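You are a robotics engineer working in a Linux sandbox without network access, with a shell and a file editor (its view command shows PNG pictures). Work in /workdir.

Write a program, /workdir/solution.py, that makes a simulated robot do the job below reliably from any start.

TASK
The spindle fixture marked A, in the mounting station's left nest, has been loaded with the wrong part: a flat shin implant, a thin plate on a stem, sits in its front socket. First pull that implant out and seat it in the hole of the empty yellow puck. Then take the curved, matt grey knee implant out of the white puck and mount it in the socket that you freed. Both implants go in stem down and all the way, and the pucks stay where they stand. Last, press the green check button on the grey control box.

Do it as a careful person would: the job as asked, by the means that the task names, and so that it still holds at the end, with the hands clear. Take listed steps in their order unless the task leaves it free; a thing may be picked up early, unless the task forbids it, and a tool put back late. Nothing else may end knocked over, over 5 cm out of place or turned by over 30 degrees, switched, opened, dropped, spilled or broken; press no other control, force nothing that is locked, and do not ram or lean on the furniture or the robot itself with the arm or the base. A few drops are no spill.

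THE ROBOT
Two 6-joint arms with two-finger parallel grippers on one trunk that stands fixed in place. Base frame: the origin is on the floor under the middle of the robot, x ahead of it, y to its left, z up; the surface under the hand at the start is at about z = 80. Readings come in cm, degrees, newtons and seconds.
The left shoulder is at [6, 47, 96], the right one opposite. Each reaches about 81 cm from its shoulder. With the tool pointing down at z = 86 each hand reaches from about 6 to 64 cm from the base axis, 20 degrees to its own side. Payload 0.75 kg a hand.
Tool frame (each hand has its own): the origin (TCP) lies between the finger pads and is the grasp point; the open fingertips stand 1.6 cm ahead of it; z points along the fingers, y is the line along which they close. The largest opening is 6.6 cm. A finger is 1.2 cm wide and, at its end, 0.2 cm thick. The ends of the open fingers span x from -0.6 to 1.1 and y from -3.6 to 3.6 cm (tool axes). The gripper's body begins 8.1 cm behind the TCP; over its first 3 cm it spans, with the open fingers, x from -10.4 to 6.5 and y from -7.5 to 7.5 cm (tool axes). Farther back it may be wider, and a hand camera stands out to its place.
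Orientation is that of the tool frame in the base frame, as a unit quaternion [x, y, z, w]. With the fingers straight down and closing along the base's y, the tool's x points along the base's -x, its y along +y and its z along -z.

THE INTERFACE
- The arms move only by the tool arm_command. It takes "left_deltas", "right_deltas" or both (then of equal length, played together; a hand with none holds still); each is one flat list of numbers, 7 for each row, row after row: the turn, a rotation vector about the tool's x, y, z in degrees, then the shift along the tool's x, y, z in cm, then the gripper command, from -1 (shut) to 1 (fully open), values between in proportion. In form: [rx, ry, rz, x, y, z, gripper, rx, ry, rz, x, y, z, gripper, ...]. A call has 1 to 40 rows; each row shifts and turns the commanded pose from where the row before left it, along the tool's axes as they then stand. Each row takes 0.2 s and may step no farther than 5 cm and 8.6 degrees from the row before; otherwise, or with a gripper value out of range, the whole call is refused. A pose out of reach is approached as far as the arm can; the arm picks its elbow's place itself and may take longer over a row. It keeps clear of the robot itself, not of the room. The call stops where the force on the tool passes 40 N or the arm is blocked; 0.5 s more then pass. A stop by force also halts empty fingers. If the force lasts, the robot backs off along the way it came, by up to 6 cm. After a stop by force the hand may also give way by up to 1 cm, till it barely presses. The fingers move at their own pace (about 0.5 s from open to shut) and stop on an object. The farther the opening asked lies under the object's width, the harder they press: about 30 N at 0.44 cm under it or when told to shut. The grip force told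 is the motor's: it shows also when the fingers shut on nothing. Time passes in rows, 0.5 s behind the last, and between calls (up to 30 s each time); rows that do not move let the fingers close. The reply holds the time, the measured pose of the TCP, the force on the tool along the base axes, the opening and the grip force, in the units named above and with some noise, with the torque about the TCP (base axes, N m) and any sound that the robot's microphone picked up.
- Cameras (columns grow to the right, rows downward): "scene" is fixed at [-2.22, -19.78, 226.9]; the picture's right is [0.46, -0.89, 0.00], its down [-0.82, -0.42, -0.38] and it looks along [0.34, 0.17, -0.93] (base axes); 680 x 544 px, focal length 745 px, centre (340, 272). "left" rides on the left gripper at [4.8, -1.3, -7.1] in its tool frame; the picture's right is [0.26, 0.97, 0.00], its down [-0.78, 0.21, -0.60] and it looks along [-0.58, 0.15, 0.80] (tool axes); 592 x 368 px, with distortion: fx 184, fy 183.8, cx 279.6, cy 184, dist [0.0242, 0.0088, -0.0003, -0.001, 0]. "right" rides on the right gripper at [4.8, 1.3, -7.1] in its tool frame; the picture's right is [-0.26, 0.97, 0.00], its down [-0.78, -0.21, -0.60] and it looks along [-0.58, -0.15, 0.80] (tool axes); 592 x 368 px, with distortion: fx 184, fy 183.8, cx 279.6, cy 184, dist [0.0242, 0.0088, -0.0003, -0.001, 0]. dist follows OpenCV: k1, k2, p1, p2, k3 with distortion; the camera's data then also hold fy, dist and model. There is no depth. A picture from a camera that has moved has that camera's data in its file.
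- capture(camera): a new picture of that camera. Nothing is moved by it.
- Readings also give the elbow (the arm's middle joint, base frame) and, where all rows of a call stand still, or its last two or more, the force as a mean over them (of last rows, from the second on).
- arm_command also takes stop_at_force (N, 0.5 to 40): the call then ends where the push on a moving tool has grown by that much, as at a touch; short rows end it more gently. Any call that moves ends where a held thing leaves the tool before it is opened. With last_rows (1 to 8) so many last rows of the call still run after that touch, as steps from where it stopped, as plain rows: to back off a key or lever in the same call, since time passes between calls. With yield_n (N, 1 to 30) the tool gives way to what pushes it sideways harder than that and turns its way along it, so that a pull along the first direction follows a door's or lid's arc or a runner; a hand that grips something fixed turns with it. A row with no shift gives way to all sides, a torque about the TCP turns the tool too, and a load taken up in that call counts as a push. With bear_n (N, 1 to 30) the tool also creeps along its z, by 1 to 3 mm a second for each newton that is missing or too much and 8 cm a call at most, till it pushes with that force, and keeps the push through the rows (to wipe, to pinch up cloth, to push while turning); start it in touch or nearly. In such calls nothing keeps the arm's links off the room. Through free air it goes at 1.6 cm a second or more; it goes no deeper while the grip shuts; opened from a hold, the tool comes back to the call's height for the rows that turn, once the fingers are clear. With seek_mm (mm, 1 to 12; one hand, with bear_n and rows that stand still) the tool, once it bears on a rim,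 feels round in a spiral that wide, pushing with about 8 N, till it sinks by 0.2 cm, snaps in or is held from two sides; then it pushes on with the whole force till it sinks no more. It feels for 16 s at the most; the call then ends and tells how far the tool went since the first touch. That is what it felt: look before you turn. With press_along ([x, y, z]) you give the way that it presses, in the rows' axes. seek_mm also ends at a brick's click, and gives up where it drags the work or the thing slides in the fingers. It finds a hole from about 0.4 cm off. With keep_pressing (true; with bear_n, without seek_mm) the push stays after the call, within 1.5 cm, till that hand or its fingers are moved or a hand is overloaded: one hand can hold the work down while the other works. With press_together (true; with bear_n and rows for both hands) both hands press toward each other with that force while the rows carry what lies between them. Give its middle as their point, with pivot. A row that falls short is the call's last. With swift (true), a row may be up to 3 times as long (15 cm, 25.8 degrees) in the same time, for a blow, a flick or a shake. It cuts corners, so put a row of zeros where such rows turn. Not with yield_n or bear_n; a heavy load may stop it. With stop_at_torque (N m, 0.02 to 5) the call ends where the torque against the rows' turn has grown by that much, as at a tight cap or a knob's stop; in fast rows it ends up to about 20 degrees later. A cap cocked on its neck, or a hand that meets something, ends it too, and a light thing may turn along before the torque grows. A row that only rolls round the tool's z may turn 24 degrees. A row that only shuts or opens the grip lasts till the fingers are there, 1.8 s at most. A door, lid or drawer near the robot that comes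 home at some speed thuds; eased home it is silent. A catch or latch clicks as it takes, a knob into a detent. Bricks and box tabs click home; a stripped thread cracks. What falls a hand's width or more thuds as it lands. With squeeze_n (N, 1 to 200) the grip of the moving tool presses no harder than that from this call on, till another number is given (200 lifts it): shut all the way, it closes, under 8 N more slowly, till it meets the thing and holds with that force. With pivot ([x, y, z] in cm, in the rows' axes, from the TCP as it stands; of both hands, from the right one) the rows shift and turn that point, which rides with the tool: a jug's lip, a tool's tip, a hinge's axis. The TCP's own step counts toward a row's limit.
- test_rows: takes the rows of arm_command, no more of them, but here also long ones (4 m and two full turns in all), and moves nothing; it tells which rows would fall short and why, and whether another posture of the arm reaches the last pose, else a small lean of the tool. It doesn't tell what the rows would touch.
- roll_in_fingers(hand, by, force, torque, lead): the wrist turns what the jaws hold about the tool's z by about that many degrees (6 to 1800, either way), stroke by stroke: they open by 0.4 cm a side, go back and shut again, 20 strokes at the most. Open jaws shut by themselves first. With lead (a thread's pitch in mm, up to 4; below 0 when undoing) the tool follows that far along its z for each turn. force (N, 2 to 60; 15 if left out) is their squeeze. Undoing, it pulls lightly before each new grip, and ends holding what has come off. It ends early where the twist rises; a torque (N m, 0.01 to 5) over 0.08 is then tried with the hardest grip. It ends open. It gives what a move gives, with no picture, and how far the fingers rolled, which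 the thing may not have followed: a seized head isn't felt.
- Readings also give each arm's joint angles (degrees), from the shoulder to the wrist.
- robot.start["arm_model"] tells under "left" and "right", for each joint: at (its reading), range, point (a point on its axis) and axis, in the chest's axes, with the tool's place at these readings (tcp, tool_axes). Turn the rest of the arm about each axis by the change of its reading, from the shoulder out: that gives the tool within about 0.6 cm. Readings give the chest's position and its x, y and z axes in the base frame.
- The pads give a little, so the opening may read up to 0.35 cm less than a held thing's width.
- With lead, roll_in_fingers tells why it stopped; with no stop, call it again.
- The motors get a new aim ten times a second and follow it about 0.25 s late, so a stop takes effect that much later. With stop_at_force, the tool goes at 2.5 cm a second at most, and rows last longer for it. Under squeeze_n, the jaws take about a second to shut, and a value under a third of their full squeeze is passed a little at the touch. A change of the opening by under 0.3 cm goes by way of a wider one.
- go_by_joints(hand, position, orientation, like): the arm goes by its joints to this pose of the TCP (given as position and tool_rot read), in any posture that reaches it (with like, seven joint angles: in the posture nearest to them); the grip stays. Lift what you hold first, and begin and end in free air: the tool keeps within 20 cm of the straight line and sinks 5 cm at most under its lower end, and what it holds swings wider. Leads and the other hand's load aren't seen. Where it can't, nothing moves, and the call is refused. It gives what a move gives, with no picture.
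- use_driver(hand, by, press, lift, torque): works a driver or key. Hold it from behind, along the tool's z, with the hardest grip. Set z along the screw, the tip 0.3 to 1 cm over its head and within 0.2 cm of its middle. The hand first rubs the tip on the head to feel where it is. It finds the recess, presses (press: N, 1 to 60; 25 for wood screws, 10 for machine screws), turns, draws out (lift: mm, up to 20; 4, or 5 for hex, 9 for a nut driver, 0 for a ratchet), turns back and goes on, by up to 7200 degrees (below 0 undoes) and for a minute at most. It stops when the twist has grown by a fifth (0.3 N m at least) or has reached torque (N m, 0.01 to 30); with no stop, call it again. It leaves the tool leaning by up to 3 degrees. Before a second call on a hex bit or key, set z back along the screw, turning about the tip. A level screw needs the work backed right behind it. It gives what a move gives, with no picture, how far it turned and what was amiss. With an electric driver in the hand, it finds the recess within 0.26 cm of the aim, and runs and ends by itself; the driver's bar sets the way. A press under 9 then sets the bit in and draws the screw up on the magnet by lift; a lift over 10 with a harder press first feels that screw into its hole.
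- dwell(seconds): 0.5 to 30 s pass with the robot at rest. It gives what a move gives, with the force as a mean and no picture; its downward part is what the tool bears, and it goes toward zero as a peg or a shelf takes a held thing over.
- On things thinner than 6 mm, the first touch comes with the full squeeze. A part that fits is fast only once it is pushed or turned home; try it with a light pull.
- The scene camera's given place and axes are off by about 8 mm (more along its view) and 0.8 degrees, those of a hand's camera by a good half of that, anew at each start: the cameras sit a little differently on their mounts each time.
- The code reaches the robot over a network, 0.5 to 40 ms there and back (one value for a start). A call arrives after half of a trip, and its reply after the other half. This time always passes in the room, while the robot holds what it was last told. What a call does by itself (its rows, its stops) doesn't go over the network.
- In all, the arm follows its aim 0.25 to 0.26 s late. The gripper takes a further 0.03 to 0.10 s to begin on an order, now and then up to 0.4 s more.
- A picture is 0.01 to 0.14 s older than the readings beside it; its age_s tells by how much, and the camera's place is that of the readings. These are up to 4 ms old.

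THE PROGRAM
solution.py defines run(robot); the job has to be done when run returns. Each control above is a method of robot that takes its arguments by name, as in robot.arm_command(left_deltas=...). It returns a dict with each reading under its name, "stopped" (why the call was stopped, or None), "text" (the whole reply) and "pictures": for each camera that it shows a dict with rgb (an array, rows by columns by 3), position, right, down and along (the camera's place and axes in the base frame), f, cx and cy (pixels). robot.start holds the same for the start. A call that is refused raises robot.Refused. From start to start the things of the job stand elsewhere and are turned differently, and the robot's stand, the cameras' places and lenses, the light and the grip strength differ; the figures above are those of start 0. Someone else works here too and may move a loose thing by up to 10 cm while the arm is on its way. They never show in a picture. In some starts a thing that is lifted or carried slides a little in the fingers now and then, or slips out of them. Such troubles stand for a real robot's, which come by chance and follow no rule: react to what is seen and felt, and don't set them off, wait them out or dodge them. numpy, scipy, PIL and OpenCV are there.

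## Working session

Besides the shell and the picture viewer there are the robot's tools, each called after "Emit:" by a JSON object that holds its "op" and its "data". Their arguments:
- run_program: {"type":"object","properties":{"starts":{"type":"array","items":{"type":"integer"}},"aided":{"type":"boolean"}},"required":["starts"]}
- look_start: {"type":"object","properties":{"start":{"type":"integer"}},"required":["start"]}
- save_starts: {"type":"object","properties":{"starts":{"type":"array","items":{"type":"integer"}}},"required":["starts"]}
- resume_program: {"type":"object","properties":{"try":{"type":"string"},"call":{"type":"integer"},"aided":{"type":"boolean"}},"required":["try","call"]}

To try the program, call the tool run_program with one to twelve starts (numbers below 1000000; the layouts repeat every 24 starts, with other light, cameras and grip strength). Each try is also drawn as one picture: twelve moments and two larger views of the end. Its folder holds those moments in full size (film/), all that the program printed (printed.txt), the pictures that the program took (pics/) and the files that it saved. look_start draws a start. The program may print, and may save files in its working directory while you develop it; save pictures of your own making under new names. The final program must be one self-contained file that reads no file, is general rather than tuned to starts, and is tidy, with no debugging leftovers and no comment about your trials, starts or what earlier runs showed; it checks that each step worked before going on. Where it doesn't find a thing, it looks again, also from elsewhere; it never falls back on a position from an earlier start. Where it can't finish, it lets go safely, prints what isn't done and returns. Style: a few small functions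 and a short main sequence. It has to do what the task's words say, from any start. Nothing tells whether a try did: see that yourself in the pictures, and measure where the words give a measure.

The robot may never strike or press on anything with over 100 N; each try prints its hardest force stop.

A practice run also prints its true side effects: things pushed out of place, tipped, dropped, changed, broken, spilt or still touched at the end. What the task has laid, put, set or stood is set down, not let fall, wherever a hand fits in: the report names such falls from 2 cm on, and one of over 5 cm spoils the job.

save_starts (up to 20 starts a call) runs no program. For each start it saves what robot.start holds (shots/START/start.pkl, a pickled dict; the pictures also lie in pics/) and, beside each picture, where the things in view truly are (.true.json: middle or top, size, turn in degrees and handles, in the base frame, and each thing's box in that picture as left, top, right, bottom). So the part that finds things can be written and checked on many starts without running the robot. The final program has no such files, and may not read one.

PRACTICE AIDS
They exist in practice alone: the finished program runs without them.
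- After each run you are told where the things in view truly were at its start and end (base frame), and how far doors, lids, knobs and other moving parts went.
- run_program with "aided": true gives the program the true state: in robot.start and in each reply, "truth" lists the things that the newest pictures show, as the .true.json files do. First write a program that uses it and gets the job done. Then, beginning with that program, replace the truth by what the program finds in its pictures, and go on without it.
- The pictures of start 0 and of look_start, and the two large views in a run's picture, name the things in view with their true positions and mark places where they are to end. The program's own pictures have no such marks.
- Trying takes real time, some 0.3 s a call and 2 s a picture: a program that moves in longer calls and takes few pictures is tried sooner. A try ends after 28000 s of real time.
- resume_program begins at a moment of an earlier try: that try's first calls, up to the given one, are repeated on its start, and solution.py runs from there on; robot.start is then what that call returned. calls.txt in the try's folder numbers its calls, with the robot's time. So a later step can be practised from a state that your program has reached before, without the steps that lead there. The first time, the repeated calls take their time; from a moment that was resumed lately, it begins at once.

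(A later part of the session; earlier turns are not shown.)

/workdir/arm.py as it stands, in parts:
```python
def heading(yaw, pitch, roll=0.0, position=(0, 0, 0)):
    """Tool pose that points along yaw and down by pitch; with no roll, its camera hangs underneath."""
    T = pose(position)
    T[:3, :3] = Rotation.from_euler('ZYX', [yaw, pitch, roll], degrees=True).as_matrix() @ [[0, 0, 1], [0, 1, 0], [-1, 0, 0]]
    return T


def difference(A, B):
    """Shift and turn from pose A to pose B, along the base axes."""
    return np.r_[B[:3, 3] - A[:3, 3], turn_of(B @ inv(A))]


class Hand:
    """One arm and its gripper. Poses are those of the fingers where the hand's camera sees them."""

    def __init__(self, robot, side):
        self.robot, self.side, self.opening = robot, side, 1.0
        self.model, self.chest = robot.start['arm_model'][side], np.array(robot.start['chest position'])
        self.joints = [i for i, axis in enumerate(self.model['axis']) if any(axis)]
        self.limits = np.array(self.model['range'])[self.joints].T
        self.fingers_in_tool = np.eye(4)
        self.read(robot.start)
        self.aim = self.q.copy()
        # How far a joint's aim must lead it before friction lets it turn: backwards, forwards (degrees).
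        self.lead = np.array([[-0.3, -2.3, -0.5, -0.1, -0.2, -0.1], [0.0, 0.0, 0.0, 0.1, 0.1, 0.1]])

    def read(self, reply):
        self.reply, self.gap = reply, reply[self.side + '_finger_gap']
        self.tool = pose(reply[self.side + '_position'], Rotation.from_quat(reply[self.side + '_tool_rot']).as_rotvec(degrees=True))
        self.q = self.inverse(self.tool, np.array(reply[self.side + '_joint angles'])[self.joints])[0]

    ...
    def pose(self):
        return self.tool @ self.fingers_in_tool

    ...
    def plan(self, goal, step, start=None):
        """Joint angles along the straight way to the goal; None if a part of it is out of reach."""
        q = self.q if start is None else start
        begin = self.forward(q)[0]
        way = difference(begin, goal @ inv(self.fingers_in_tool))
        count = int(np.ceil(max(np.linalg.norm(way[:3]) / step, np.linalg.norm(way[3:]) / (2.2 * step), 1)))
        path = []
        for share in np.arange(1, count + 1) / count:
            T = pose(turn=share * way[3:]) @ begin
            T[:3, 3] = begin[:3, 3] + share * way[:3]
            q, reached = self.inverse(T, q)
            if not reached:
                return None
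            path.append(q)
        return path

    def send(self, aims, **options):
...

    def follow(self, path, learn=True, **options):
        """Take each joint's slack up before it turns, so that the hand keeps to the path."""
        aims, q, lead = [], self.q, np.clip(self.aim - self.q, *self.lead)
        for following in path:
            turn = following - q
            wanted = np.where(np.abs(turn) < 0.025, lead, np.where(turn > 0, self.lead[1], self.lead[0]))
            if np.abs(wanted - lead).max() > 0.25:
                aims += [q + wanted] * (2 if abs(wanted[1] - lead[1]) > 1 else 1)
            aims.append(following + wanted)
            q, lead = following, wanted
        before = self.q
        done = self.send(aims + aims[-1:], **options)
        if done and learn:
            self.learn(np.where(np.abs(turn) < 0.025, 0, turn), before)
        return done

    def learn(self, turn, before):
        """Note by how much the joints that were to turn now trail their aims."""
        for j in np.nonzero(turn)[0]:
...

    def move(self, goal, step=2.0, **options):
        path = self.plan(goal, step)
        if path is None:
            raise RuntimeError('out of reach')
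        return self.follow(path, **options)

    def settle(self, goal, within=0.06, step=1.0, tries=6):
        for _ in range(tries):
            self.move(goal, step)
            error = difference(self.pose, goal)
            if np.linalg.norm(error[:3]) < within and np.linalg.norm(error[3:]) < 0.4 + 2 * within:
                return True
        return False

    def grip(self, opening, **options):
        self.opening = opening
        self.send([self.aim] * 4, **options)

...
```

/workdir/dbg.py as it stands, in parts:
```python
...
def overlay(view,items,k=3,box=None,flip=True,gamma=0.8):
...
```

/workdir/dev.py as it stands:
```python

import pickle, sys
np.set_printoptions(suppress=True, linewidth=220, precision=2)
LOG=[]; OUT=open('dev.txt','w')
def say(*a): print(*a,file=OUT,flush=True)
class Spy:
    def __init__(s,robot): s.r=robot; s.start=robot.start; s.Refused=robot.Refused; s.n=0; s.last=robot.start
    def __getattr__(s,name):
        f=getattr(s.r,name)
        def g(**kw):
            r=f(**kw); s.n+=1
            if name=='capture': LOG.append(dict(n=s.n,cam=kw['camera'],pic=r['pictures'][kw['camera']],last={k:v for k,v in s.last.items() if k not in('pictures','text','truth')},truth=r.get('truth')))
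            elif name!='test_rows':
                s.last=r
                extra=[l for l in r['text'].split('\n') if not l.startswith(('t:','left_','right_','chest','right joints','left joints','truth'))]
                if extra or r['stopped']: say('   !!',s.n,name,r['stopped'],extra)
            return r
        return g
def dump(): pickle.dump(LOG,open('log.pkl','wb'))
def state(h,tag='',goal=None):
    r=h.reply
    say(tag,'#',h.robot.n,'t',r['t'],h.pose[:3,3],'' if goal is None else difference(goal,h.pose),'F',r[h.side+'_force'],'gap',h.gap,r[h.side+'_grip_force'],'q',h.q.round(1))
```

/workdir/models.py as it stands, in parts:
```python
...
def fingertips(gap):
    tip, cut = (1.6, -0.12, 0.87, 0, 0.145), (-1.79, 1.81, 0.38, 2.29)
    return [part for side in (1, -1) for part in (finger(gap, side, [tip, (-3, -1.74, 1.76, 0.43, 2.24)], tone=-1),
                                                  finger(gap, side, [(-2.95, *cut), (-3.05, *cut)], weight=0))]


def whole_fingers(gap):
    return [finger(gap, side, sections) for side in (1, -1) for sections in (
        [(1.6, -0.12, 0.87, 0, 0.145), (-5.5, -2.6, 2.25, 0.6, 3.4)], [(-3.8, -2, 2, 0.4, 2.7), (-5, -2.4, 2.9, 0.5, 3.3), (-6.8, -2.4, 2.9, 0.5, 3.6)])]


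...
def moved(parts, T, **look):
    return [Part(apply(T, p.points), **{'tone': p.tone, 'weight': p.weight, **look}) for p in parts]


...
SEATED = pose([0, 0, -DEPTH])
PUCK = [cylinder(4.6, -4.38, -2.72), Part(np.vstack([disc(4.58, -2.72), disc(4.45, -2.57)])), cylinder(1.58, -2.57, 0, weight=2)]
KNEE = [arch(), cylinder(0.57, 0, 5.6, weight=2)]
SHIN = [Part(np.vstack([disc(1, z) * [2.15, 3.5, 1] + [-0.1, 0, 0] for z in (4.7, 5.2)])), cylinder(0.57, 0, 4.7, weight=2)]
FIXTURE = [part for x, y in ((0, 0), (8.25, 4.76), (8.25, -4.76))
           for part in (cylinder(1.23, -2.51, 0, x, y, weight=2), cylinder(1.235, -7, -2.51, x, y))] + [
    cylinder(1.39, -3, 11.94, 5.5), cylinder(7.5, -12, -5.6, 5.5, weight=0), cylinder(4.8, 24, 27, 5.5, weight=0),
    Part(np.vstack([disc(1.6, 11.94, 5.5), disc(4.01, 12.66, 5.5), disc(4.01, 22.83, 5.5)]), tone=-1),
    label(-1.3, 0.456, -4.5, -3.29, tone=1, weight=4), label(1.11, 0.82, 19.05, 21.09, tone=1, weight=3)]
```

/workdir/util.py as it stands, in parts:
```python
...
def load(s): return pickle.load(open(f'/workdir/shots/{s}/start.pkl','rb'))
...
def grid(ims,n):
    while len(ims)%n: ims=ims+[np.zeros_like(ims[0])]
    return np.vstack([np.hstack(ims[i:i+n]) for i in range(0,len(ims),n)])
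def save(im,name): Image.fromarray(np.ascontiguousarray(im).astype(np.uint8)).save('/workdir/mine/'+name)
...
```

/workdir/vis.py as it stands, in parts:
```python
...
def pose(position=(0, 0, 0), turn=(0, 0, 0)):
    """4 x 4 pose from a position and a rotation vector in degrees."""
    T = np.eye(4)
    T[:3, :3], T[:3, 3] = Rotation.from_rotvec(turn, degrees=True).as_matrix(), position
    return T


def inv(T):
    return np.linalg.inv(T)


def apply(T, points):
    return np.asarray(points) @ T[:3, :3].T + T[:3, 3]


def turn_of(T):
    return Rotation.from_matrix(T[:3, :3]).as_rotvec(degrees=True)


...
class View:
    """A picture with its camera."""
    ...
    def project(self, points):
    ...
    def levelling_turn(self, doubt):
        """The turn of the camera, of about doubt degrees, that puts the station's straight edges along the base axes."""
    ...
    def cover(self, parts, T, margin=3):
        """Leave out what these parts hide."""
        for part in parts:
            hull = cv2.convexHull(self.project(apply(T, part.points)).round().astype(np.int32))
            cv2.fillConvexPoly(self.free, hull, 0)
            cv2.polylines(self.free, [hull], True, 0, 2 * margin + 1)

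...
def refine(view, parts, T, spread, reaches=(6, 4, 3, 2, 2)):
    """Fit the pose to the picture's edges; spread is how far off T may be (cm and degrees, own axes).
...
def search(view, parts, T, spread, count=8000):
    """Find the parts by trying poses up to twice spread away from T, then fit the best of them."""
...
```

```bash
cd /workdir && cat runs/009_start1/dev.txt
```

```text
[ 34.96  20.64  75.68 -62.45  32.06  69.05] [ 35.2  20.9  76.1 -62.6  32.6  69.1] [ 35.15  20.84  76.14 -62.58  32.55  69.09] [62.29, -19.04, 111.34] [-0.039, 0.82, 0.018, 0.571]
[ 34.96  20.64  75.68 -62.45  32.06  69.05] [ 35.2  20.9  76.1 -62.6  32.6  69.1] [ 35.18  20.87  76.07 -62.55  32.59  69.05] [62.29, -19.01, 111.35] [-0.039, 0.82, 0.018, 0.571]
[ 34.96  20.64  75.68 -62.45  32.06  69.05] [ 35.2  20.9  76.  -62.6  32.6  69.1] [ 35.18  20.89  75.99 -62.48  32.62  68.97] [62.3, -19.0, 111.37] [-0.039, 0.82, 0.018, 0.571]
[ 34.96  20.64  75.68 -62.45  32.06  69.05] [ 35.2  20.9  76.  -62.6  32.6  69.1] [ 35.18  20.91  75.93 -62.42  32.63  68.89] [62.31, -19.0, 111.39] [-0.039, 0.82, 0.018, 0.571]
[ 34.96  20.64  75.68 -62.45  32.06  69.05] [ 35.2  20.9  76.  -62.6  32.6  69.1] [ 35.19  20.91  76.01 -62.81  32.55  69.26] [62.32, -18.99, 111.4] [-0.039, 0.819, 0.018, 0.572]
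[ 34.96  20.64  75.68 -62.45  32.06  69.05] [ 35.2  20.9  75.9 -62.6  32.6  69.1] [ 35.15  20.97  75.92 -62.75  32.53  69.17] [62.36, -19.0, 111.4] [-0.039, 0.819, 0.018, 0.572]

[ 34.96  20.64  75.68 -62.3   32.06  69.05] [ 35.2  20.9  75.9 -62.6  32.5  69.1] [ 35.16  20.99  75.86 -62.7   32.55  69.12] [62.37, -18.99, 111.41] [-0.039, 0.819, 0.018, 0.572]
[ 34.96  20.64  75.68 -62.15  32.06  69.05] [ 35.2  20.9  75.9 -62.6  32.5  69.1] [ 35.15  21.01  75.85 -62.71  32.54  69.13] [62.38, -18.99, 111.4] [-0.039, 0.819, 0.018, 0.572]
[ 34.96  20.64  75.68 -62.    32.06  69.05] [ 35.1  21.   75.9 -61.9  32.5  69. ] [ 35.11  20.96  75.88 -61.9   32.54  69.08] [62.33, -18.99, 111.3] [-0.035, 0.821, 0.022, 0.569]
[ 34.96  20.64  75.68 -61.85  32.06  69.05] [ 35.1  21.   75.8 -61.9  32.5  69. ] [ 35.11  20.96  75.9  -62.09  32.5   69.25] [62.34, -18.99, 111.32] [-0.035, 0.821, 0.022, 0.57]
[ 34.96  20.64  75.68 -61.7   32.06  69.05] [ 35.1  21.   75.8 -61.9  32.5  69. ] [ 35.12  20.97  75.86 -62.07  32.52  69.22] [62.34, -18.98, 111.33] [-0.035, 0.821, 0.022, 0.57]
[ 34.96  20.64  75.68 -61.55  32.06  69.05] [ 35.1  21.   75.8 -61.9  32.5  69. ] [ 35.12  21.    75.8  -62.02  32.54  69.16] [62.35, -18.97, 111.34] [-0.035, 0.821, 0.022, 0.57]
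[ 34.96  20.64  75.68 -61.4   32.06  69.05] [ 35.1  21.   75.7 -61.7  32.5  69. ] [ 35.12  21.    75.79 -61.82  32.55  69.15] [62.34, -18.96, 111.32] [-0.034, 0.821, 0.023, 0.569]
[ 34.96  20.64  75.68 -61.25  32.06  69.05] [ 35.1  21.   75.7 -61.6  32.5  69. ] [ 35.12  21.    75.79 -61.77  32.45  69.17] [62.34, -18.93, 111.32] [-0.034, 0.821, 0.024, 0.569]
[ 34.96  20.64  75.68 -61.1   32.06  69.05] [ 35.1  21.   75.7 -61.6  32.5  69. ] [ 35.13  21.01  75.77 -61.77  32.47  69.17] [62.34, -18.92, 111.32] [-0.034, 0.821, 0.024, 0.569]
[ 34.96  20.64  75.68 -60.95  32.06  69.05] [ 35.1  21.   75.7 -61.3  32.6  69.1] [ 35.1   21.05  75.68 -61.21  32.49  68.99] [62.34, -18.91, 111.26] [-0.032, 0.822, 0.026, 0.567]
[ 34.96  20.64  75.68 -61.1   32.06  69.05] [ 35.1  21.   75.7 -61.3  32.5  69.1] [ 35.12  21.08  75.59 -61.08  32.62  68.96] [62.34, -18.91, 111.26] [-0.031, 0.823, 0.026, 0.567]
[ 34.96  20.64  75.68 -61.25  32.06  69.05] [ 35.   21.   75.7 -61.1  32.4  68.6] [ 35.01  21.06  75.69 -61.1   32.32  68.52] [62.38, -18.93, 111.24] [-0.035, 0.822, 0.025, 0.567]
[ 34.96  20.64  75.68 -61.4   32.06  69.05] [ 35.   21.1  75.7 -61.6  32.4  69.2] [ 35.05  21.1   75.61 -61.55  32.48  69.18] [62.41, -18.96, 111.31] [-0.032, 0.822, 0.025, 0.569]
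[ 34.96  20.64  75.68 -61.55  32.06  69.05] [ 35.   21.1  75.7 -61.5  32.4  69.2] [ 34.99  21.05  75.73 -61.5   32.25  69.13] [62.41, -18.96, 111.29] [-0.033, 0.822, 0.026, 0.569]
[ 34.96  20.64  75.68 -61.7   32.06  69.05] [ 35.   21.1  75.7 -61.5  32.4  69.2] [ 35.05  21.11  75.65 -61.74  32.43  69.36] [62.42, -18.96, 111.3] [-0.032, 0.821, 0.025, 0.569]
[ 34.96  20.64  75.68 -61.85  32.06  69.05] [ 35.   21.1  75.7 -61.6  32.3  68.5] [ 34.95  21.09  75.69 -61.74  32.22  68.58] [62.46, -18.99, 111.32] [-0.038, 0.821, 0.022, 0.57]
[ 34.96  20.64  75.68 -62.    32.06  69.05] [ 35.   21.1  75.7 -61.7  32.3  68.6] [ 34.95  21.09  75.67 -61.72  32.23  68.55] [62.46, -18.99, 111.33] [-0.038, 0.821, 0.022, 0.57]
[ 34.96  20.64  75.68 -62.15  32.06  69.05] [ 35.   21.1  75.6 -61.7  32.3  68.5] [ 34.95  21.09  75.67 -61.72  32.23  68.55] [62.46, -18.99, 111.33] [-0.038, 0.821, 0.022, 0.57]

[ 35.04  20.64  75.68 -62.15  32.06  69.05] [ 35.   21.1  75.6 -61.7  32.3  68.6] [ 34.98  21.13  75.62 -61.71  32.27  68.54] [62.46, -18.96, 111.33] [-0.038, 0.821, 0.022, 0.57]
[ 35.12  20.64  75.68 -62.15  32.06  69.05] [ 35.2  21.1  75.6 -61.7  32.5  68.6] [ 35.2   21.12  75.62 -61.84  32.45  68.73] [62.36, -18.82, 111.33] [-0.038, 0.821, 0.022, 0.57]
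[ 35.2   20.64  75.68 -62.15  32.06  69.05] [ 35.2  21.1  75.6 -61.7  32.5  68.6] [ 35.21  21.14  75.6  -61.84  32.46  68.73] [62.36, -18.81, 111.33] [-0.038, 0.821, 0.022, 0.57]
[ 35.28  20.64  75.68 -62.15  32.06  69.05] [ 35.2  21.1  75.7 -62.4  32.2  68.9] [ 35.22  21.13  75.73 -62.48  32.22  68.97] [62.38, -18.77, 111.37] [-0.041, 0.819, 0.021, 0.572]
[ 35.36  20.64  75.68 -62.15  32.06  69.05] [ 35.3  21.1  75.7 -62.2  32.3  68.9] [ 35.35  21.13  75.7  -62.2   32.31  68.84] [62.3, -18.65, 111.33] [-0.041, 0.82, 0.022, 0.571]
[ 35.44  20.64  75.68 -62.15  32.06  69.05] [ 35.4  21.1  75.7 -62.2  32.4  68.9] [ 35.43  21.13  75.71 -62.25  32.38  68.91] [62.26, -18.6, 111.33] [-0.041, 0.82, 0.022, 0.571]
[ 35.52  20.64  75.68 -62.15  32.06  69.05] [ 35.4  21.1  75.7 -61.6  32.3  68.4] [ 35.42  21.12  75.73 -61.65  32.22  68.44] [62.22, -18.52, 111.25] [-0.042, 0.821, 0.024, 0.569]
[ 35.6   20.64  75.68 -62.15  32.06  69.05] [ 35.4  21.1  75.6 -61.6  32.3  68.4] [ 35.42  21.11  75.71 -61.62  32.23  68.42] [62.22, -18.52, 111.26] [-0.042, 0.821, 0.024, 0.569]
```

```bash
cd /workdir && python - <<'EOF'
s=open('arm.py').read()
s=s.replace("""        self.fingers_in_tool = np.eye(4)
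        self.read""","""        self.bend, self.mount, self.doubt = np.eye(4), np.eye(4), 5.0
        self.read""")
s=s.replace("self.lead = np.array([[-0.3, -2.3, -0.5, -0.1, -0.2, -0.1], [0.0, 0.0, 0.0, 0.1, 0.1, 0.1]])","self.lead = np.array([[-0.15, -2.0, -0.5, -0.2, -0.2, -0.1], [0.1, 0.0, 0.3, 0.2, 0.2, 0.1]])")
s=s.replace("return self.tool @ self.fingers_in_tool","return self.tool @ self.bend").replace("goal @ inv(self.fingers_in_tool)","goal @ inv(self.bend)")
a=s.index("    def follow("); b=s.index("    def move(")
s=s[:a]+'''    def follow(self, path, learn=True, **options):
        """Take each joint's slack up before it turns, so that the hand keeps to the path."""
        aims, q, before, lead = [], self.q, self.q, np.clip(self.aim - self.q, *self.lead)
        for following in path:
            turn = (following - q) * (np.abs(following - q) > [0.03, 0.03, 0.04, 0.1, 0.1, 0.1])
            wanted = np.where(turn == 0, lead, np.where(turn > 0, self.lead[1], self.lead[0]))
            if np.abs(wanted - lead).max() > 0.5:
                aims += [q + wanted] * (2 if abs(wanted[1] - lead[1]) > 1 else 1)
            aims.append(following + wanted)
            q, lead = following, wanted
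        done = self.send(aims + aims[-1:], **options)
        for j in np.nonzero(turn[:3] * done * learn)[0]:
            way, trail = int(turn[j] > 0), self.aim[j] - self.q[j]
            if (self.q[j] - before[j]) * np.sign(turn[j]) > 0.15 or abs(trail) > abs(self.lead[way, j]):
                self.lead[way, j] += (trail - self.lead[way, j]) * 0.7
        return done

'''+s[b:]
a=s.index("    def settle(")
s=s[:a]+'''    def grip(self, gap, **options):
        self.opening = gap / 3.3 - 1
        self.send([self.aim] * 4, **options)

    def look(self):
        """A picture from the hand. The station's straight edges in it tell how the hand is truly turned."""
        view = View(self.robot.capture(camera=self.side)['pictures'][self.side])
        camera = self.mount @ inv(self.tool) @ view.camera
        view.camera = self.pose @ camera
        view.cover(whole_fingers(self.gap), self.pose)
        turn = view.levelling_turn(self.doubt) @ self.pose[:3, :3]
        self.bend, self.doubt = self.bend @ pose(WRIST, turn) @ pose(-WRIST), 3.0
        view.camera = self.pose @ camera
        return view

    def find_fingers(self):
        view = View(self.robot.capture(camera=self.side)['pictures'][self.side])
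        T, share = search(view, fingertips(self.gap), self.tool, [0.55, 0.55, 0.55, 0.1, 0.1, 0.1])
        self.mount = pose(-(inv(self.tool) @ T)[:3, 3])
        return share
'''
s=s.replace('''class Hand:''','''WRIST = np.array([0.0, 0.0, -20.0])


class Hand:''')
open('arm.py','w').write(s)
d=open('dev.py').read()
d+='''
_look=Hand.look
def _spylook(self):
    v=_look(self); LOG[-1].update(camera=v.camera.copy(),hand=self.pose.copy(),gap=self.gap,fits=[]); v.log=LOG[-1]; return v
Hand.look=_spylook
def note(view,name,T,share):
    if hasattr(view,'log'): view.log['fits'].append((name,T.copy(),share))
def truth_of(robot,name):
    for t in robot.start['truth']:
        if t['name']==name: return np.array(t.get('top',t.get('centre')))
'''
open('dev.py','w').write(d)
EOF
cat >> dbg.py <<'EOF'
def relog(l):
    v=View(l['pic']); v.camera=l['camera']; v.cover(whole_fingers(l['gap']),l['hand']); return v
def upright_im(l,im):
    d=l['camera'][:3,:3].T@[0,0,-1.]; k=int(round(np.degrees(np.arctan2(d[0],d[1]))/90))
    return np.ascontiguousarray(np.rot90(im,-k))
def sheet(run,idx,k=2.5,box=(500,500),n=4,models=None,name='a.png',centre=None):
    L=pickle.load(open(f'/workdir/runs/{run}/log.pkl','rb')); ims=[]
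    for i in idx:
        l=L[i]; v=relog(l); items=[((models or globals())[nm],T) for nm,T,sh in l['fits']]
        im=overlay(v,items,k,None,flip=False)
        c=v.project(apply(l['hand'],centre or [0,0,3]))*k
        im=upright_im(l,cv2.getRectSubPix(im,box,(float(round(c[0])),float(round(c[1])))))
        cv2.putText(im,f'{i} '+' '.join(f'{sh:.2f}' for _,_,sh in l['fits']),(5,20),0,0.6,(255,255,0),2); ims.append(im)
    save(grid(ims,n),name)
EOF
cat > exp.py <<'EOF'
LOADED=FIXTURE+moved(SHIN,SEATED)
def fit(h,name,T,spread,wide=False,view=None):
    v=view or h.look(); T2,sh=(search if wide else refine)(v,globals()[name],T,spread); note(v,name,T2,sh)
    say('  fit',len(LOG)-1,name,T2[:3,3],turn_of(T2),round(sh,2),'bend',turn_of(h.bend)); return T2,v
def run(robot):
    robot=Spy(robot); h=Hand(robot,'right')
    try:
        say(h.find_fingers(),h.mount[:3,3]); h.look()
        F=pose(truth_of(robot,'fixture A socket 1')+[0,0,2.6])
        Y=pose(truth_of(robot,'yellow puck socket')+[0,0,2.6])
        h.move(heading(0,30,0,F[:3,3]+[-18,-3,8]),3)
        h.move(F@heading(0,0,-90,[-10,0,4]),3); state(h)
        F,v=fit(h,'LOADED',F,[1.3,1.3,1.3,.2,.2,.5],True)
        G=heading(0,0,-90,[-2.5,0,2.35])
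        h.move(F@pose([-4,0,0])@G); F,v=fit(h,'LOADED',F,[.5,.5,.5,.2,.2,.3])
        h.grip(2.4)
        for back in (4,2,2,1,0,0):
            goal=F@pose([-back,0,0])@G; h.move(goal,1); F,v=fit(h,'LOADED',F,[.3,.3,.3,.2,.2,.3]); state(h,'app',F@pose([-back,0,0])@G)
        h.grip(0); F,v=fit(h,'LOADED',F,[.3,.3,.3,.2,.2,.3]); state(h,'gripped',F@G)
        held=inv(h.pose)@F@SEATED; base=h.pose
        for up in (0.5,1,2,3,4,5):
            goal=pose([0,0,up])@base; h.move(goal,0.5,learn=False); v=h.look()
            S,_=fit(h,'SHIN',h.pose@held,[.1,.1,.1,2,2,2],view=v); say('   slip',difference(h.pose@held,S)); state(h,'lift',goal)
        h.move(pose([-10,0,2])@h.pose); h.look()
        goal=Y@heading(-25,0,-90)@inv(heading(0,0,-90))@pose([-3,0,12])@G
        h.move(goal); state(h,'over',goal)
        Y,v=fit(h,'PUCK',Y,[1.3,1.3,1.3,.2,.2,.01],True)
        for up in (4,2,1,1):
            goal=Y@pose([0,0,up],[0,0,-25])@inv(held); h.move(goal,1); v=h.look()
            Y,_=fit(h,'PUCK',Y,[.4,.4,.4,.2,.2,.01],view=v); S,_=fit(h,'SHIN',h.pose@held,[.1,.1,.1,2,2,2],view=v); state(h,'hover',Y@pose([0,0,up],[0,0,-25])@inv(held))
    finally: dump()
EOF
cat vis.py models.py arm.py dev.py exp.py > solution.py
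```

```text
(no output)
```

Emit:
{"op": "run_program", "data": {"starts": [0], "aided": true}}

```text
start 0: the program ran to its end; ended at 47 s after 46 calls; force stops 0; side effects: tibial is still touched; picture: runs/010_start0/film.png
truly, at the start (base frame, cm): flat shin implant middle [69.4, -19.0, 105.6], turned -90.0 degrees; yellow puck socket top [42.9, -35.6, 82.0], turned 23.0 degrees; matt knee implant middle [44.0, -11.0, 85.9], turned -90.0 degrees; fixture A socket 1 top [69.5, -19.0, 103.0], turned -90.0 degrees; check button middle [61.7, 35.0, 86.8], slid to -0.0 (shut 0.0, open 0.5); carrier puck middle [42.9, -35.6, 82.3], turned 23.0 degrees; emergency stop button middle [62.7, 52.8, 88.7], slid to 0.0 (shut 0.0, open 0.9); nest selector switch middle [62.0, 46.5, 87.1], turned to -40.0 degrees (shut -40.0, open 40.0); turn button middle [61.7, 40.5, 86.8], slid to -0.0 (shut 0.0, open 0.5)
truly, at the end (base frame, cm): flat shin implant middle [42.8, -35.5, 88.3], turned -115.0 degrees; yellow puck socket top [42.9, -35.6, 82.0], turned 23.0 degrees; matt knee implant middle [44.0, -11.0, 85.9], turned -90.0 degrees; fixture A socket 1 top [69.5, -19.0, 103.0], turned -90.0 degrees; check button middle [61.7, 35.0, 86.8], slid to -0.0 (shut 0.0, open 0.5); carrier puck middle [42.9, -35.6, 82.3], turned 23.0 degrees; carrier puck middle [44.0, -11.0, 82.3], turned -90.0 degrees; catch tray middle [60.5, -20.0, 80.7], turned -90.0 degrees; middle table drawer middle [47.0, -24.3, 66.5], slid to 0.0 (shut 0.0, open 38.0); catch tray middle [60.5, -52.0, 80.7], turned -90.0 degrees; left turning nest middle [75.0, -19.0, 95.9], turned to 0.0 degrees (shut 0.0, open 360.0); right turning nest middle [75.0, -51.0,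 95.9], turned to 0.0 degrees (shut 0.0, open 360.0); emergency stop button middle [62.7, 52.8, 88.7], slid to 0.0 (shut 0.0, open 0.9); nest selector switch middle [62.0, 46.5, 87.1], turned to -40.0 degrees (shut -40.0, open 40.0); turn button middle [61.7, 40.5, 86.8], slid to -0.0 (shut 0.0, open 0.5)
truly, parts that move: check button slides from 0 (shut) to 5 (open) mm: -0 at the start, -0 to -0 on the way, -0 at the end; emergency stop button slides from 0 (shut) to 9 (open) mm: 0 at the start, 0 to 0 on the way, 0 at the end; nest selector switch turns from -40 (shut) to 40 (open) degrees: -40 at the start, -40 to -40 on the way, -40 at the end; turn button slides from 0 (shut) to 5 (open) mm: -0 at the start, -0 to -0 on the way, -0 at the end; left turning nest turns from 0 (shut) to 360 (open) degrees: -0 at the start, -0 to -0 on the way, 0 at the end; right turning nest turns from 0 (shut) to 360 (open) degrees: 0 at the start, 0 to 0 on the way, 0 at the end; hold-down plate slides from 0 (shut) to 80 (open) mm: -0 at the start, -0 to -0 on the way, -0 at the end; middle table drawer slides from 0 (shut) to 380 (open) mm: 0 at the start, 0 to 0 on the way, 0 at the end
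```

```bash
cd /workdir && cat runs/010_start0/dev.txt
```

```text
0.9060719138511636 [ 0.39  0.32 -0.54]
 # 4 t 8.2 [ 59.69 -18.9  109.31]  F [1.1, 3.6, 4.6] gap 6.59 0.0 q [  39.8   21.4   92.9 -121.6   47.5   35.8]
  fit 2 LOADED [ 68.61 -17.56 105.44] [0.04 0.04 0.3 ] 0.74 bend [-2.2   3.62  6.04]
  fit 3 LOADED [ 68.59 -17.54 105.41] [0.02 0.01 0.16] 0.74 bend [-2.2   3.46  6.34]
  fit 4 LOADED [ 68.61 -17.53 105.35] [0.15 0.09 0.05] 0.72 bend [-2.33  3.48  6.45]
app # 10 t 13.3 [ 62.16 -17.63 107.91] [ 0.04 -0.09  0.2   0.16 -0.2   0.22] F [-9.4, -6.5, 2.2] gap 2.37 0.1 q [  39.    27.3   86.3 -122.3   42.9   33. ]
  fit 5 LOADED [ 68.61 -17.47 105.4 ] [0.07 0.04 0.17] 0.7 bend [-2.18  3.26  6.48]
app # 12 t 14.8 [ 64.3  -17.59 107.78] [ 0.18 -0.1   0.03  0.28 -0.3   0.1 ] F [-16.6, -10.5, -0.4] gap 2.37 0.0 q [  37.4   30.5   81.2 -121.8   40.9   31.5]
  fit 6 LOADED [ 68.62 -17.45 105.37] [0.06 0.09 0.16] 0.7 bend [-2.3   3.22  6.51]
app # 14 t 16.4 [ 64.33 -17.88 107.36] [ 0.2  -0.41 -0.36 -0.63  0.53 -0.27] F [13.9, 8.9, -2.8] gap 2.37 0.1 q [  37.2   30.5   81.5 -120.9   40.7   30.1]
  fit 7 LOADED [ 68.62 -17.46 105.36] [0.03 0.09 0.14] 0.7 bend [-2.24  3.15  6.51]
app # 16 t 18.0 [ 65.05 -17.27 107.88] [-0.07  0.2   0.17  0.05 -0.    0.25] F [-15.8, -10.8, -0.2] gap 2.37 0.1 q [  37.1   31.8   78.5 -120.3   39.7   29.4]
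  fit 8 LOADED [ 68.61 -17.39 105.43] [-0.02  0.02  0.27] 0.69 bend [-2.11  3.    6.51]
app # 18 t 19.5 [ 66.21 -17.34 107.77] [ 0.09  0.07 -0.01 -0.01  0.04  0.05] F [-17.0, -12.0, 0.2] gap 2.37 0.0 q [  36.3   33.7   75.6 -119.5   38.6   28.1]
  fit 9 LOADED [ 68.59 -17.37 105.42] [-0.03  0.02  0.35] 0.7 bend [-2.14  2.94  6.54]
app # 20 t 21.1 [ 66.28 -17.48 107.7 ] [ 0.19 -0.1  -0.07 -0.31  0.16 -0.21] F [16.9, 11.9, -2.9] gap 2.37 0.0 q [  36.2   33.7   75.5 -119.3   38.6   27.5]
  fit 10 LOADED [ 68.61 -17.43 105.51] [-0.02 -0.12  0.33] 0.72 bend [-1.89  3.1   6.56]
gripped # 22 t 22.9 [ 66.19 -17.54 107.78] [ 0.09 -0.1  -0.08 -0.29 -0.17 -0.1 ] F [15.9, 11.8, -0.4] gap 0.5 29.7 q [  36.2   33.5   76.1 -120.2   38.7   28.4]
  fit 11 SHIN [ 68.62 -17.52 103.06] [-0.33  1.66  0.22] 0.51 bend [-1.83  3.17  6.76]
   slip [-0.06  0.01  0.07 -0.1   1.33 -0.08]
lift # 24 t 24.3 [ 66.29 -17.63 107.88] [ 0.11 -0.08 -0.4  -0.21  0.44 -0.04] F [5.2, 4.6, -5.4] gap 0.5 29.4 q [  36.    33.4   75.7 -119.1   38.    27. ]
  fit 12 SHIN [ 68.56 -17.5  102.94] [-0.61  2.3   0.11] 0.5 bend [-2.22  3.02  6.63]
   slip [-0.05 -0.    0.06 -0.23  1.36 -0.07]
lift # 26 t 25.6 [ 66.27 -17.57 107.79] [ 0.09 -0.03 -0.99 -0.36  1.05 -0.16] F [0.9, 0.5, -7.6] gap 0.5 29.7 q [  36.1   33.4   75.4 -118.2   38.1   26.1]
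  fit 13 SHIN [ 68.7  -17.42 104.11] [-0.88  1.84  0.46] 0.55 bend [-1.98  2.92  6.64]
   slip [-0.05 -0.01  0.08 -0.3   1.35 -0.08]
lift # 28 t 27.3 [ 66.38 -17.48 108.93] [ 0.19  0.06 -0.85 -0.57  0.6   0.2 ] F [0.0, 1.6, -9.2] gap 0.5 29.5 q [  36.    32.9   74.4 -117.    37.2   24.1]
  fit 14 SHIN [ 68.59 -17.41 104.54] [-0.8   2.9   0.47] 0.63 bend [-3.02  2.58  6.57]
   slip [-0.05  0.01  0.09 -0.16  0.97 -0.03]
lift # 30 t 29.0 [ 66.39 -17.48 109.4 ] [ 0.21  0.06 -1.38 -0.63  2.05  0.16] F [2.5, 0.3, -8.6] gap 0.5 29.8 q [  36.    32.4   73.3 -114.3   36.6   21.1]
  fit 15 SHIN [ 68.65 -17.44 106.33] [-0.93  1.19  0.5 ] 0.64 bend [-2.58  2.62  6.75]
   slip [-0.02 -0.01  0.09 -0.34  1.02  0.01]
lift # 32 t 30.9 [ 66.27 -17.5  111.12] [ 0.08  0.04 -0.66 -0.57  0.28  0.16] F [2.8, 1.5, -8.5] gap 0.5 29.7 q [  36.1   31.5   72.6 -114.3   36.6   20.1]
  fit 16 SHIN [ 68.61 -17.35 107.15] [-0.89  1.45  0.7 ] 0.65 bend [-2.47  2.46  6.74]
   slip [-0.04 -0.01  0.08 -0.29  1.03 -0.05]
lift # 34 t 32.6 [ 66.27 -17.42 111.96] [ 0.09  0.12 -0.82 -0.59  0.53  0.42] F [0.3, 1.3, -8.6] gap 0.5 30.4 q [  36.1   31.1   71.6 -112.    35.7   17.4]
over # 37 t 39.1 [ 38.01 -33.61  98.97] [ 0.1  -0.34  0.02 -0.25 -0.03 -0.4 ] F [3.2, 1.2, 5.5] gap 0.5 29.8 q [  57.5    9.1  140.  -100.6   88.1   53. ]
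  fit 18 PUCK [ 42.12 -34.76  84.71] [-0.07 -0.49  0.02] 0.84 bend [-2.16  5.17  3.21]
  fit 19 PUCK [ 42.11 -34.77  84.49] [-0.07 -0.51  0.02] 0.82 bend [-1.32  5.65  3.2 ]
  fit 19 SHIN [ 42.21 -35.05  89.07] [ -0.63   0.25 -25.41] 0.64 bend [-1.32  5.65  3.2 ]
hover # 40 t 42.3 [ 39.91 -34.03  93.81] [ 0.11 -0.2   0.47 -0.6  -0.74 -0.3 ] F [-6.8, -6.8, 7.4] gap 0.5 30.4 q [  53.6   22.   138.6 -106.7   87.1   67.6]
  fit 20 PUCK [ 42.29 -34.71  84.46] [-0.07 -0.51  0.02] 0.33 bend [-0.27  5.41  3.22]
  fit 20 SHIN [ 42.26 -34.7   87.23] [ -0.09  -0.99 -25.  ] 0.59 bend [-0.27  5.41  3.22]
hover # 42 t 43.9 [ 39.92 -33.72  91.96] [-0.08  0.06  0.66 -0.51 -1.37  0.15] F [-4.1, -8.6, 8.3] gap 0.5 30.5 q [  53.9   26.7  137.7 -106.5   87.8   71.6]
  fit 21 PUCK [ 42.24 -34.79  84.42] [-0.09 -0.48  0.02] 0.73 bend [-0.96  5.74  3.37]
  fit 21 SHIN [ 42.26 -34.94  85.41] [ -0.26   0.55 -25.31] 0.58 bend [-0.96  5.74  3.37]
hover # 44 t 45.2 [ 40.02 -33.95  90.21] [ 0.06 -0.1  -0.06  0.1   0.3  -0.24] F [-6.2, -6.0, 7.1] gap 0.5 30.2 q [  53.5   29.2  137.3 -106.7   87.2   73.4]
  fit 22 PUCK [ 42.2  -34.82  84.34] [-0.07 -0.45  0.02] 0.72 bend [-1.17  5.91  3.33]
  fit 22 SHIN [ 42.32 -34.81  85.54] [ -0.49   0.2  -24.93] 0.61 bend [-1.17  5.91  3.33]
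hover # 46 t 46.5 [ 40.06 -33.85  90.33] [ 0.14  0.04  0.13 -0.13 -0.    0.12] F [1.4, 0.6, 4.3] gap 0.5 29.7 q [  53.5   29.2  137.3 -107.3   87.6   73.3]
```

```bash
cd /workdir && python -c "
from dbg import *
LOADED=FIXTURE+moved(SHIN,SEATED)
sheet('010_start0',[9,10,14,16,18,19,20,22],k=3,box=(760,460),models=globals(),centre=[0,3,3])"
```

```text
(no output)
```

View /workdir/mine/a.png

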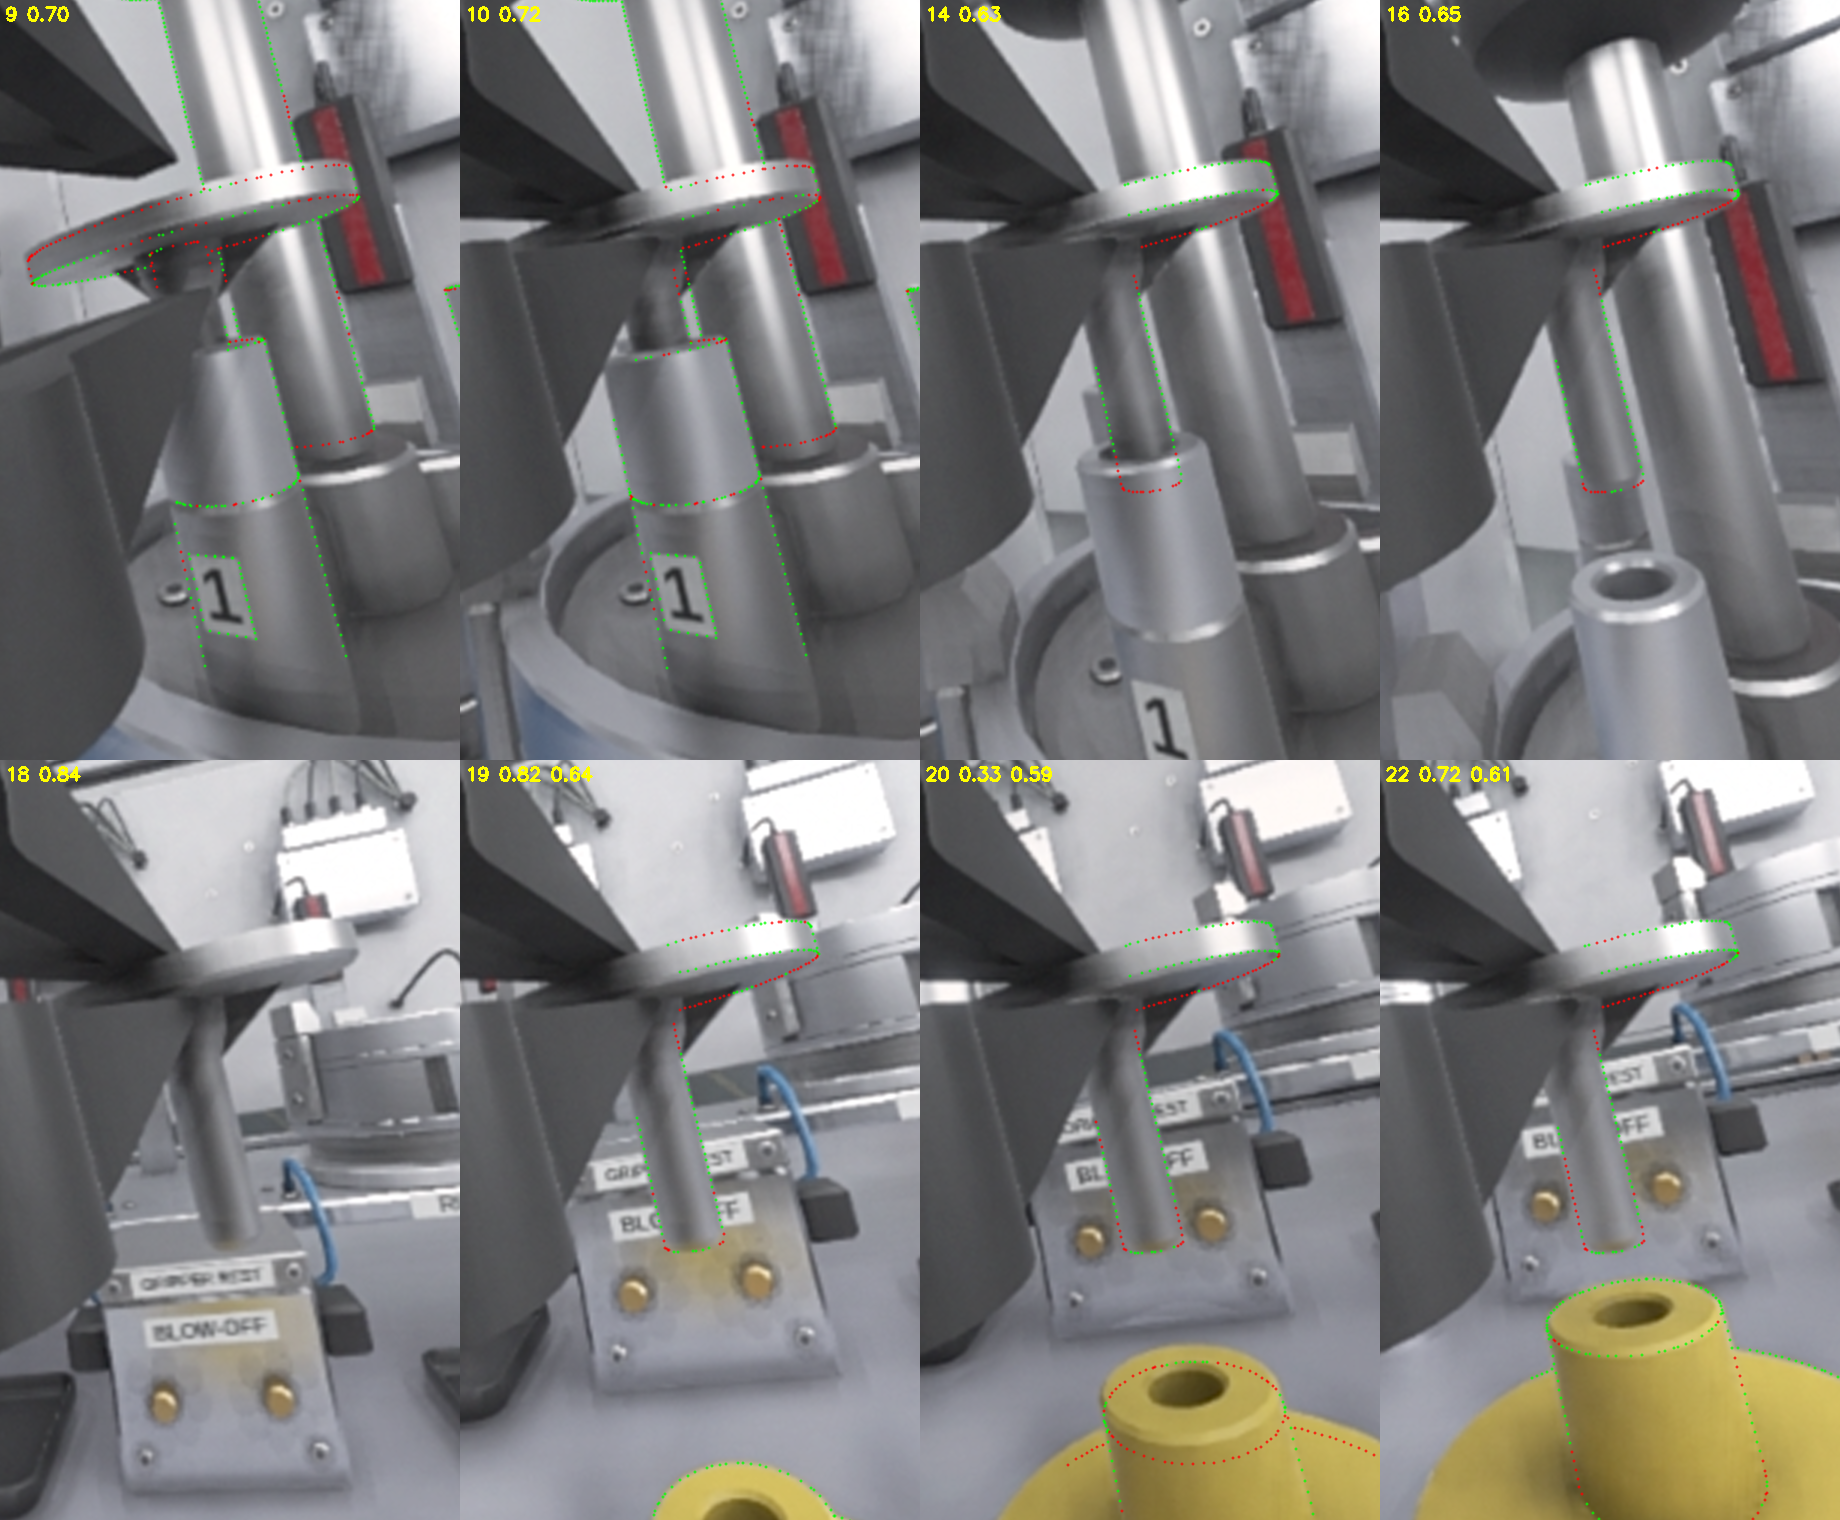

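```bash
cd /workdir && python - <<'EOF'
s=open('exp.py').read()
s=s.replace("(search if wide else refine)(v,globals()[name],T,spread)","refine(v,globals()[name],T,spread) if name in ('SHIN','KNEE') else search(v,globals()[name],T,spread,8000 if wide else 1500)")
s=s.replace("for up in (0.5,1,2,3,4,5):","for up in (2,5):").replace("for back in (4,2,2,1,0,0):","for back in (2,0):")
s=s.replace("for up in (4,2,1,1):","for up in (3,1,0.4,-0.6,-1.6,-2.6,-3.0):")
s=s.replace("    finally: dump()",'''        h.grip(2.4); v=h.look(); S,_=fit(h,'SHIN',Y@pose([0,0,-2.6],[0,0,-25]),[.2,.2,.2,2,2,2],view=v)
        h.move(h.pose@pose([0,0,-5]),1); v=h.look(); S,_=fit(h,'SHIN',Y@pose([0,0,-2.6],[0,0,-25]),[.2,.2,.2,2,2,2],view=v)
        h.move(pose([0,0,14])@h.pose); h.grip(6.6)
        W=pose(truth_of(robot,'matt knee implant')+[0,0,-1.3])
        h.move(W@heading(0,45,0,[-6,0,13])); state(h)
        W,v=fit(h,'WHITE',W,[1.3,1.3,1.3,.2,.2,3],True)
        p=20
        def GK(hh,s): return pose([0,0,2.35])@heading(0,p,0)@pose([-hh-0.37,0,s-1.6])
        for hh,s in ((0,-7),(0,-4),(0,-4),(0,-1.6),'g',(0,0),'g',(0,1.5),'g',(1.3,2.6),'g',(2.3,2.0),'g',(2.3,0.6),'g') and [(0,-7),(0,-4),(0,-4),(0,-1.6),(0,0),(0,1.5),(1.3,2.6),(2.3,2.0),(2.3,0.6)]:
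            h.move(W@GK(hh,s),1); W,v=fit(h,'WHITE',W,[.3,.3,.3,.2,.2,2]); state(h,f'knee {hh} {s}',W@GK(hh,s))
            if s>-3:
                h.grip(0); W,v=fit(h,'WHITE',W,[.3,.3,.3,.2,.2,2]); state(h,'  gripped',W@GK(hh,s))
                if s!=0.6: h.grip(6.6)
        held=inv(h.pose)@W@SEATED; base=h.pose
        for up in (2,5):
            goal=pose([0,0,up])@base; h.move(goal,0.5,learn=False); v=h.look()
            S,_=fit(h,'KNEE',h.pose@held,[.1,.1,.1,2,2,2],view=v); say('   slip',difference(h.pose@held,S)); state(h,'lift',goal)
        h.move(pose([0,0,18])@h.pose); h.move(F@pose([-6,0,2])@inv(held)); 
        F,v=fit(h,'FIXTURE',F,[1,1,1,.2,.2,.3],True)
        for up in (2,1,1):
            goal=F@pose([0,0,up])@inv(held); h.move(goal,1); v=h.look(); v.cover(KNEE,h.pose@held)
            F,_=fit(h,'FIXTURE',F,[.4,.4,.4,.2,.2,.3],view=v); state(h,'hover',F@pose([0,0,up])@inv(held))
    finally: dump()''')
s=s.replace("LOADED=FIXTURE+moved(SHIN,SEATED)","LOADED=FIXTURE+moved(SHIN,SEATED); WHITE=PUCK+moved(KNEE,SEATED)")
open('exp.py','w').write(s)
EOF
cat vis.py models.py arm.py dev.py exp.py > solution.py
```

```text
(no output)
```

Emit:
{"op": "run_program", "data": {"starts": [0], "aided": true}}

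```text
start 0: the program ran to its end; ended at 119 s after 92 calls; force stops 1, the hardest at 40 N; side effects: casting is still touched; picture: runs/011_start0/film.png
truly, at the start (base frame, cm): flat shin implant middle [69.4, -19.0, 105.6], turned -90.0 degrees; yellow puck socket top [42.9, -35.6, 82.0], turned 23.0 degrees; matt knee implant middle [44.0, -11.0, 85.9], turned -90.0 degrees; fixture A socket 1 top [69.5, -19.0, 103.0], turned -90.0 degrees; check button middle [61.7, 35.0, 86.8], slid to -0.0 (shut 0.0, open 0.5); carrier puck middle [42.9, -35.6, 82.3], turned 23.0 degrees; emergency stop button middle [62.7, 52.8, 88.7], slid to 0.0 (shut 0.0, open 0.9); nest selector switch middle [62.0, 46.5, 87.1], turned to -40.0 degrees (shut -40.0, open 40.0); turn button middle [61.7, 40.5, 86.8], slid to -0.0 (shut 0.0, open 0.5)
truly, at the end (base frame, cm): flat shin implant middle [41.9, -35.1, 84.6], turned -119.0 degrees; matt knee implant middle [69.3, -18.9, 109.7], turned -88.0 degrees; check button middle [61.7, 35.0, 86.8], slid to -0.0 (shut 0.0, open 0.5); spindle fixture middle [75.0, -19.0, 119.0], turned -90.0 degrees; left turning nest middle [75.0, -19.0, 95.9], turned to -0.0 degrees (shut 0.0, open 360.0); catch tray middle [60.5, -20.0, 80.7], turned -90.0 degrees; spindle fixture middle [86.5, 11.0, 101.0], turned -70.0 degrees; right turning nest middle [75.0, -51.0, 95.9], turned to 0.0 degrees (shut 0.0, open 360.0); hold-down plate middle [75.2, -19.0, 152.3], slid to -0.0 (shut 0.0, open 8.0); carrier puck middle [43.8, -11.0, 82.3], turned -90.0 degrees; emergency stop button middle [62.7, 52.8, 88.7], slid to 0.0 (shut 0.0, open 0.9); nest selector switch middle [62.0, 46.5, 87.1], turned to -40.0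 degrees (shut -40.0, open 40.0); turn button middle [61.7, 40.5, 86.8], slid to -0.0 (shut 0.0, open 0.5)
truly, parts that move: check button slides from 0 (shut) to 5 (open) mm: -0 at the start, -0 to -0 on the way, -0 at the end; emergency stop button slides from 0 (shut) to 9 (open) mm: 0 at the start, 0 to 0 on the way, 0 at the end; nest selector switch turns from -40 (shut) to 40 (open) degrees: -40 at the start, -40 to -40 on the way, -40 at the end; turn button slides from 0 (shut) to 5 (open) mm: -0 at the start, -0 to -0 on the way, -0 at the end; left turning nest turns from 0 (shut) to 360 (open) degrees: -0 at the start, -0 to -0 on the way, -0 at the end; right turning nest turns from 0 (shut) to 360 (open) degrees: 0 at the start, 0 to 0 on the way, 0 at the end; hold-down plate slides from 0 (shut) to 80 (open) mm: -0 at the start, -0 to -0 on the way, -0 at the end; middle table drawer slides from 0 (shut) to 380 (open) mm: 0 at the start, 0 to 0 on the way, 0 at the end
```

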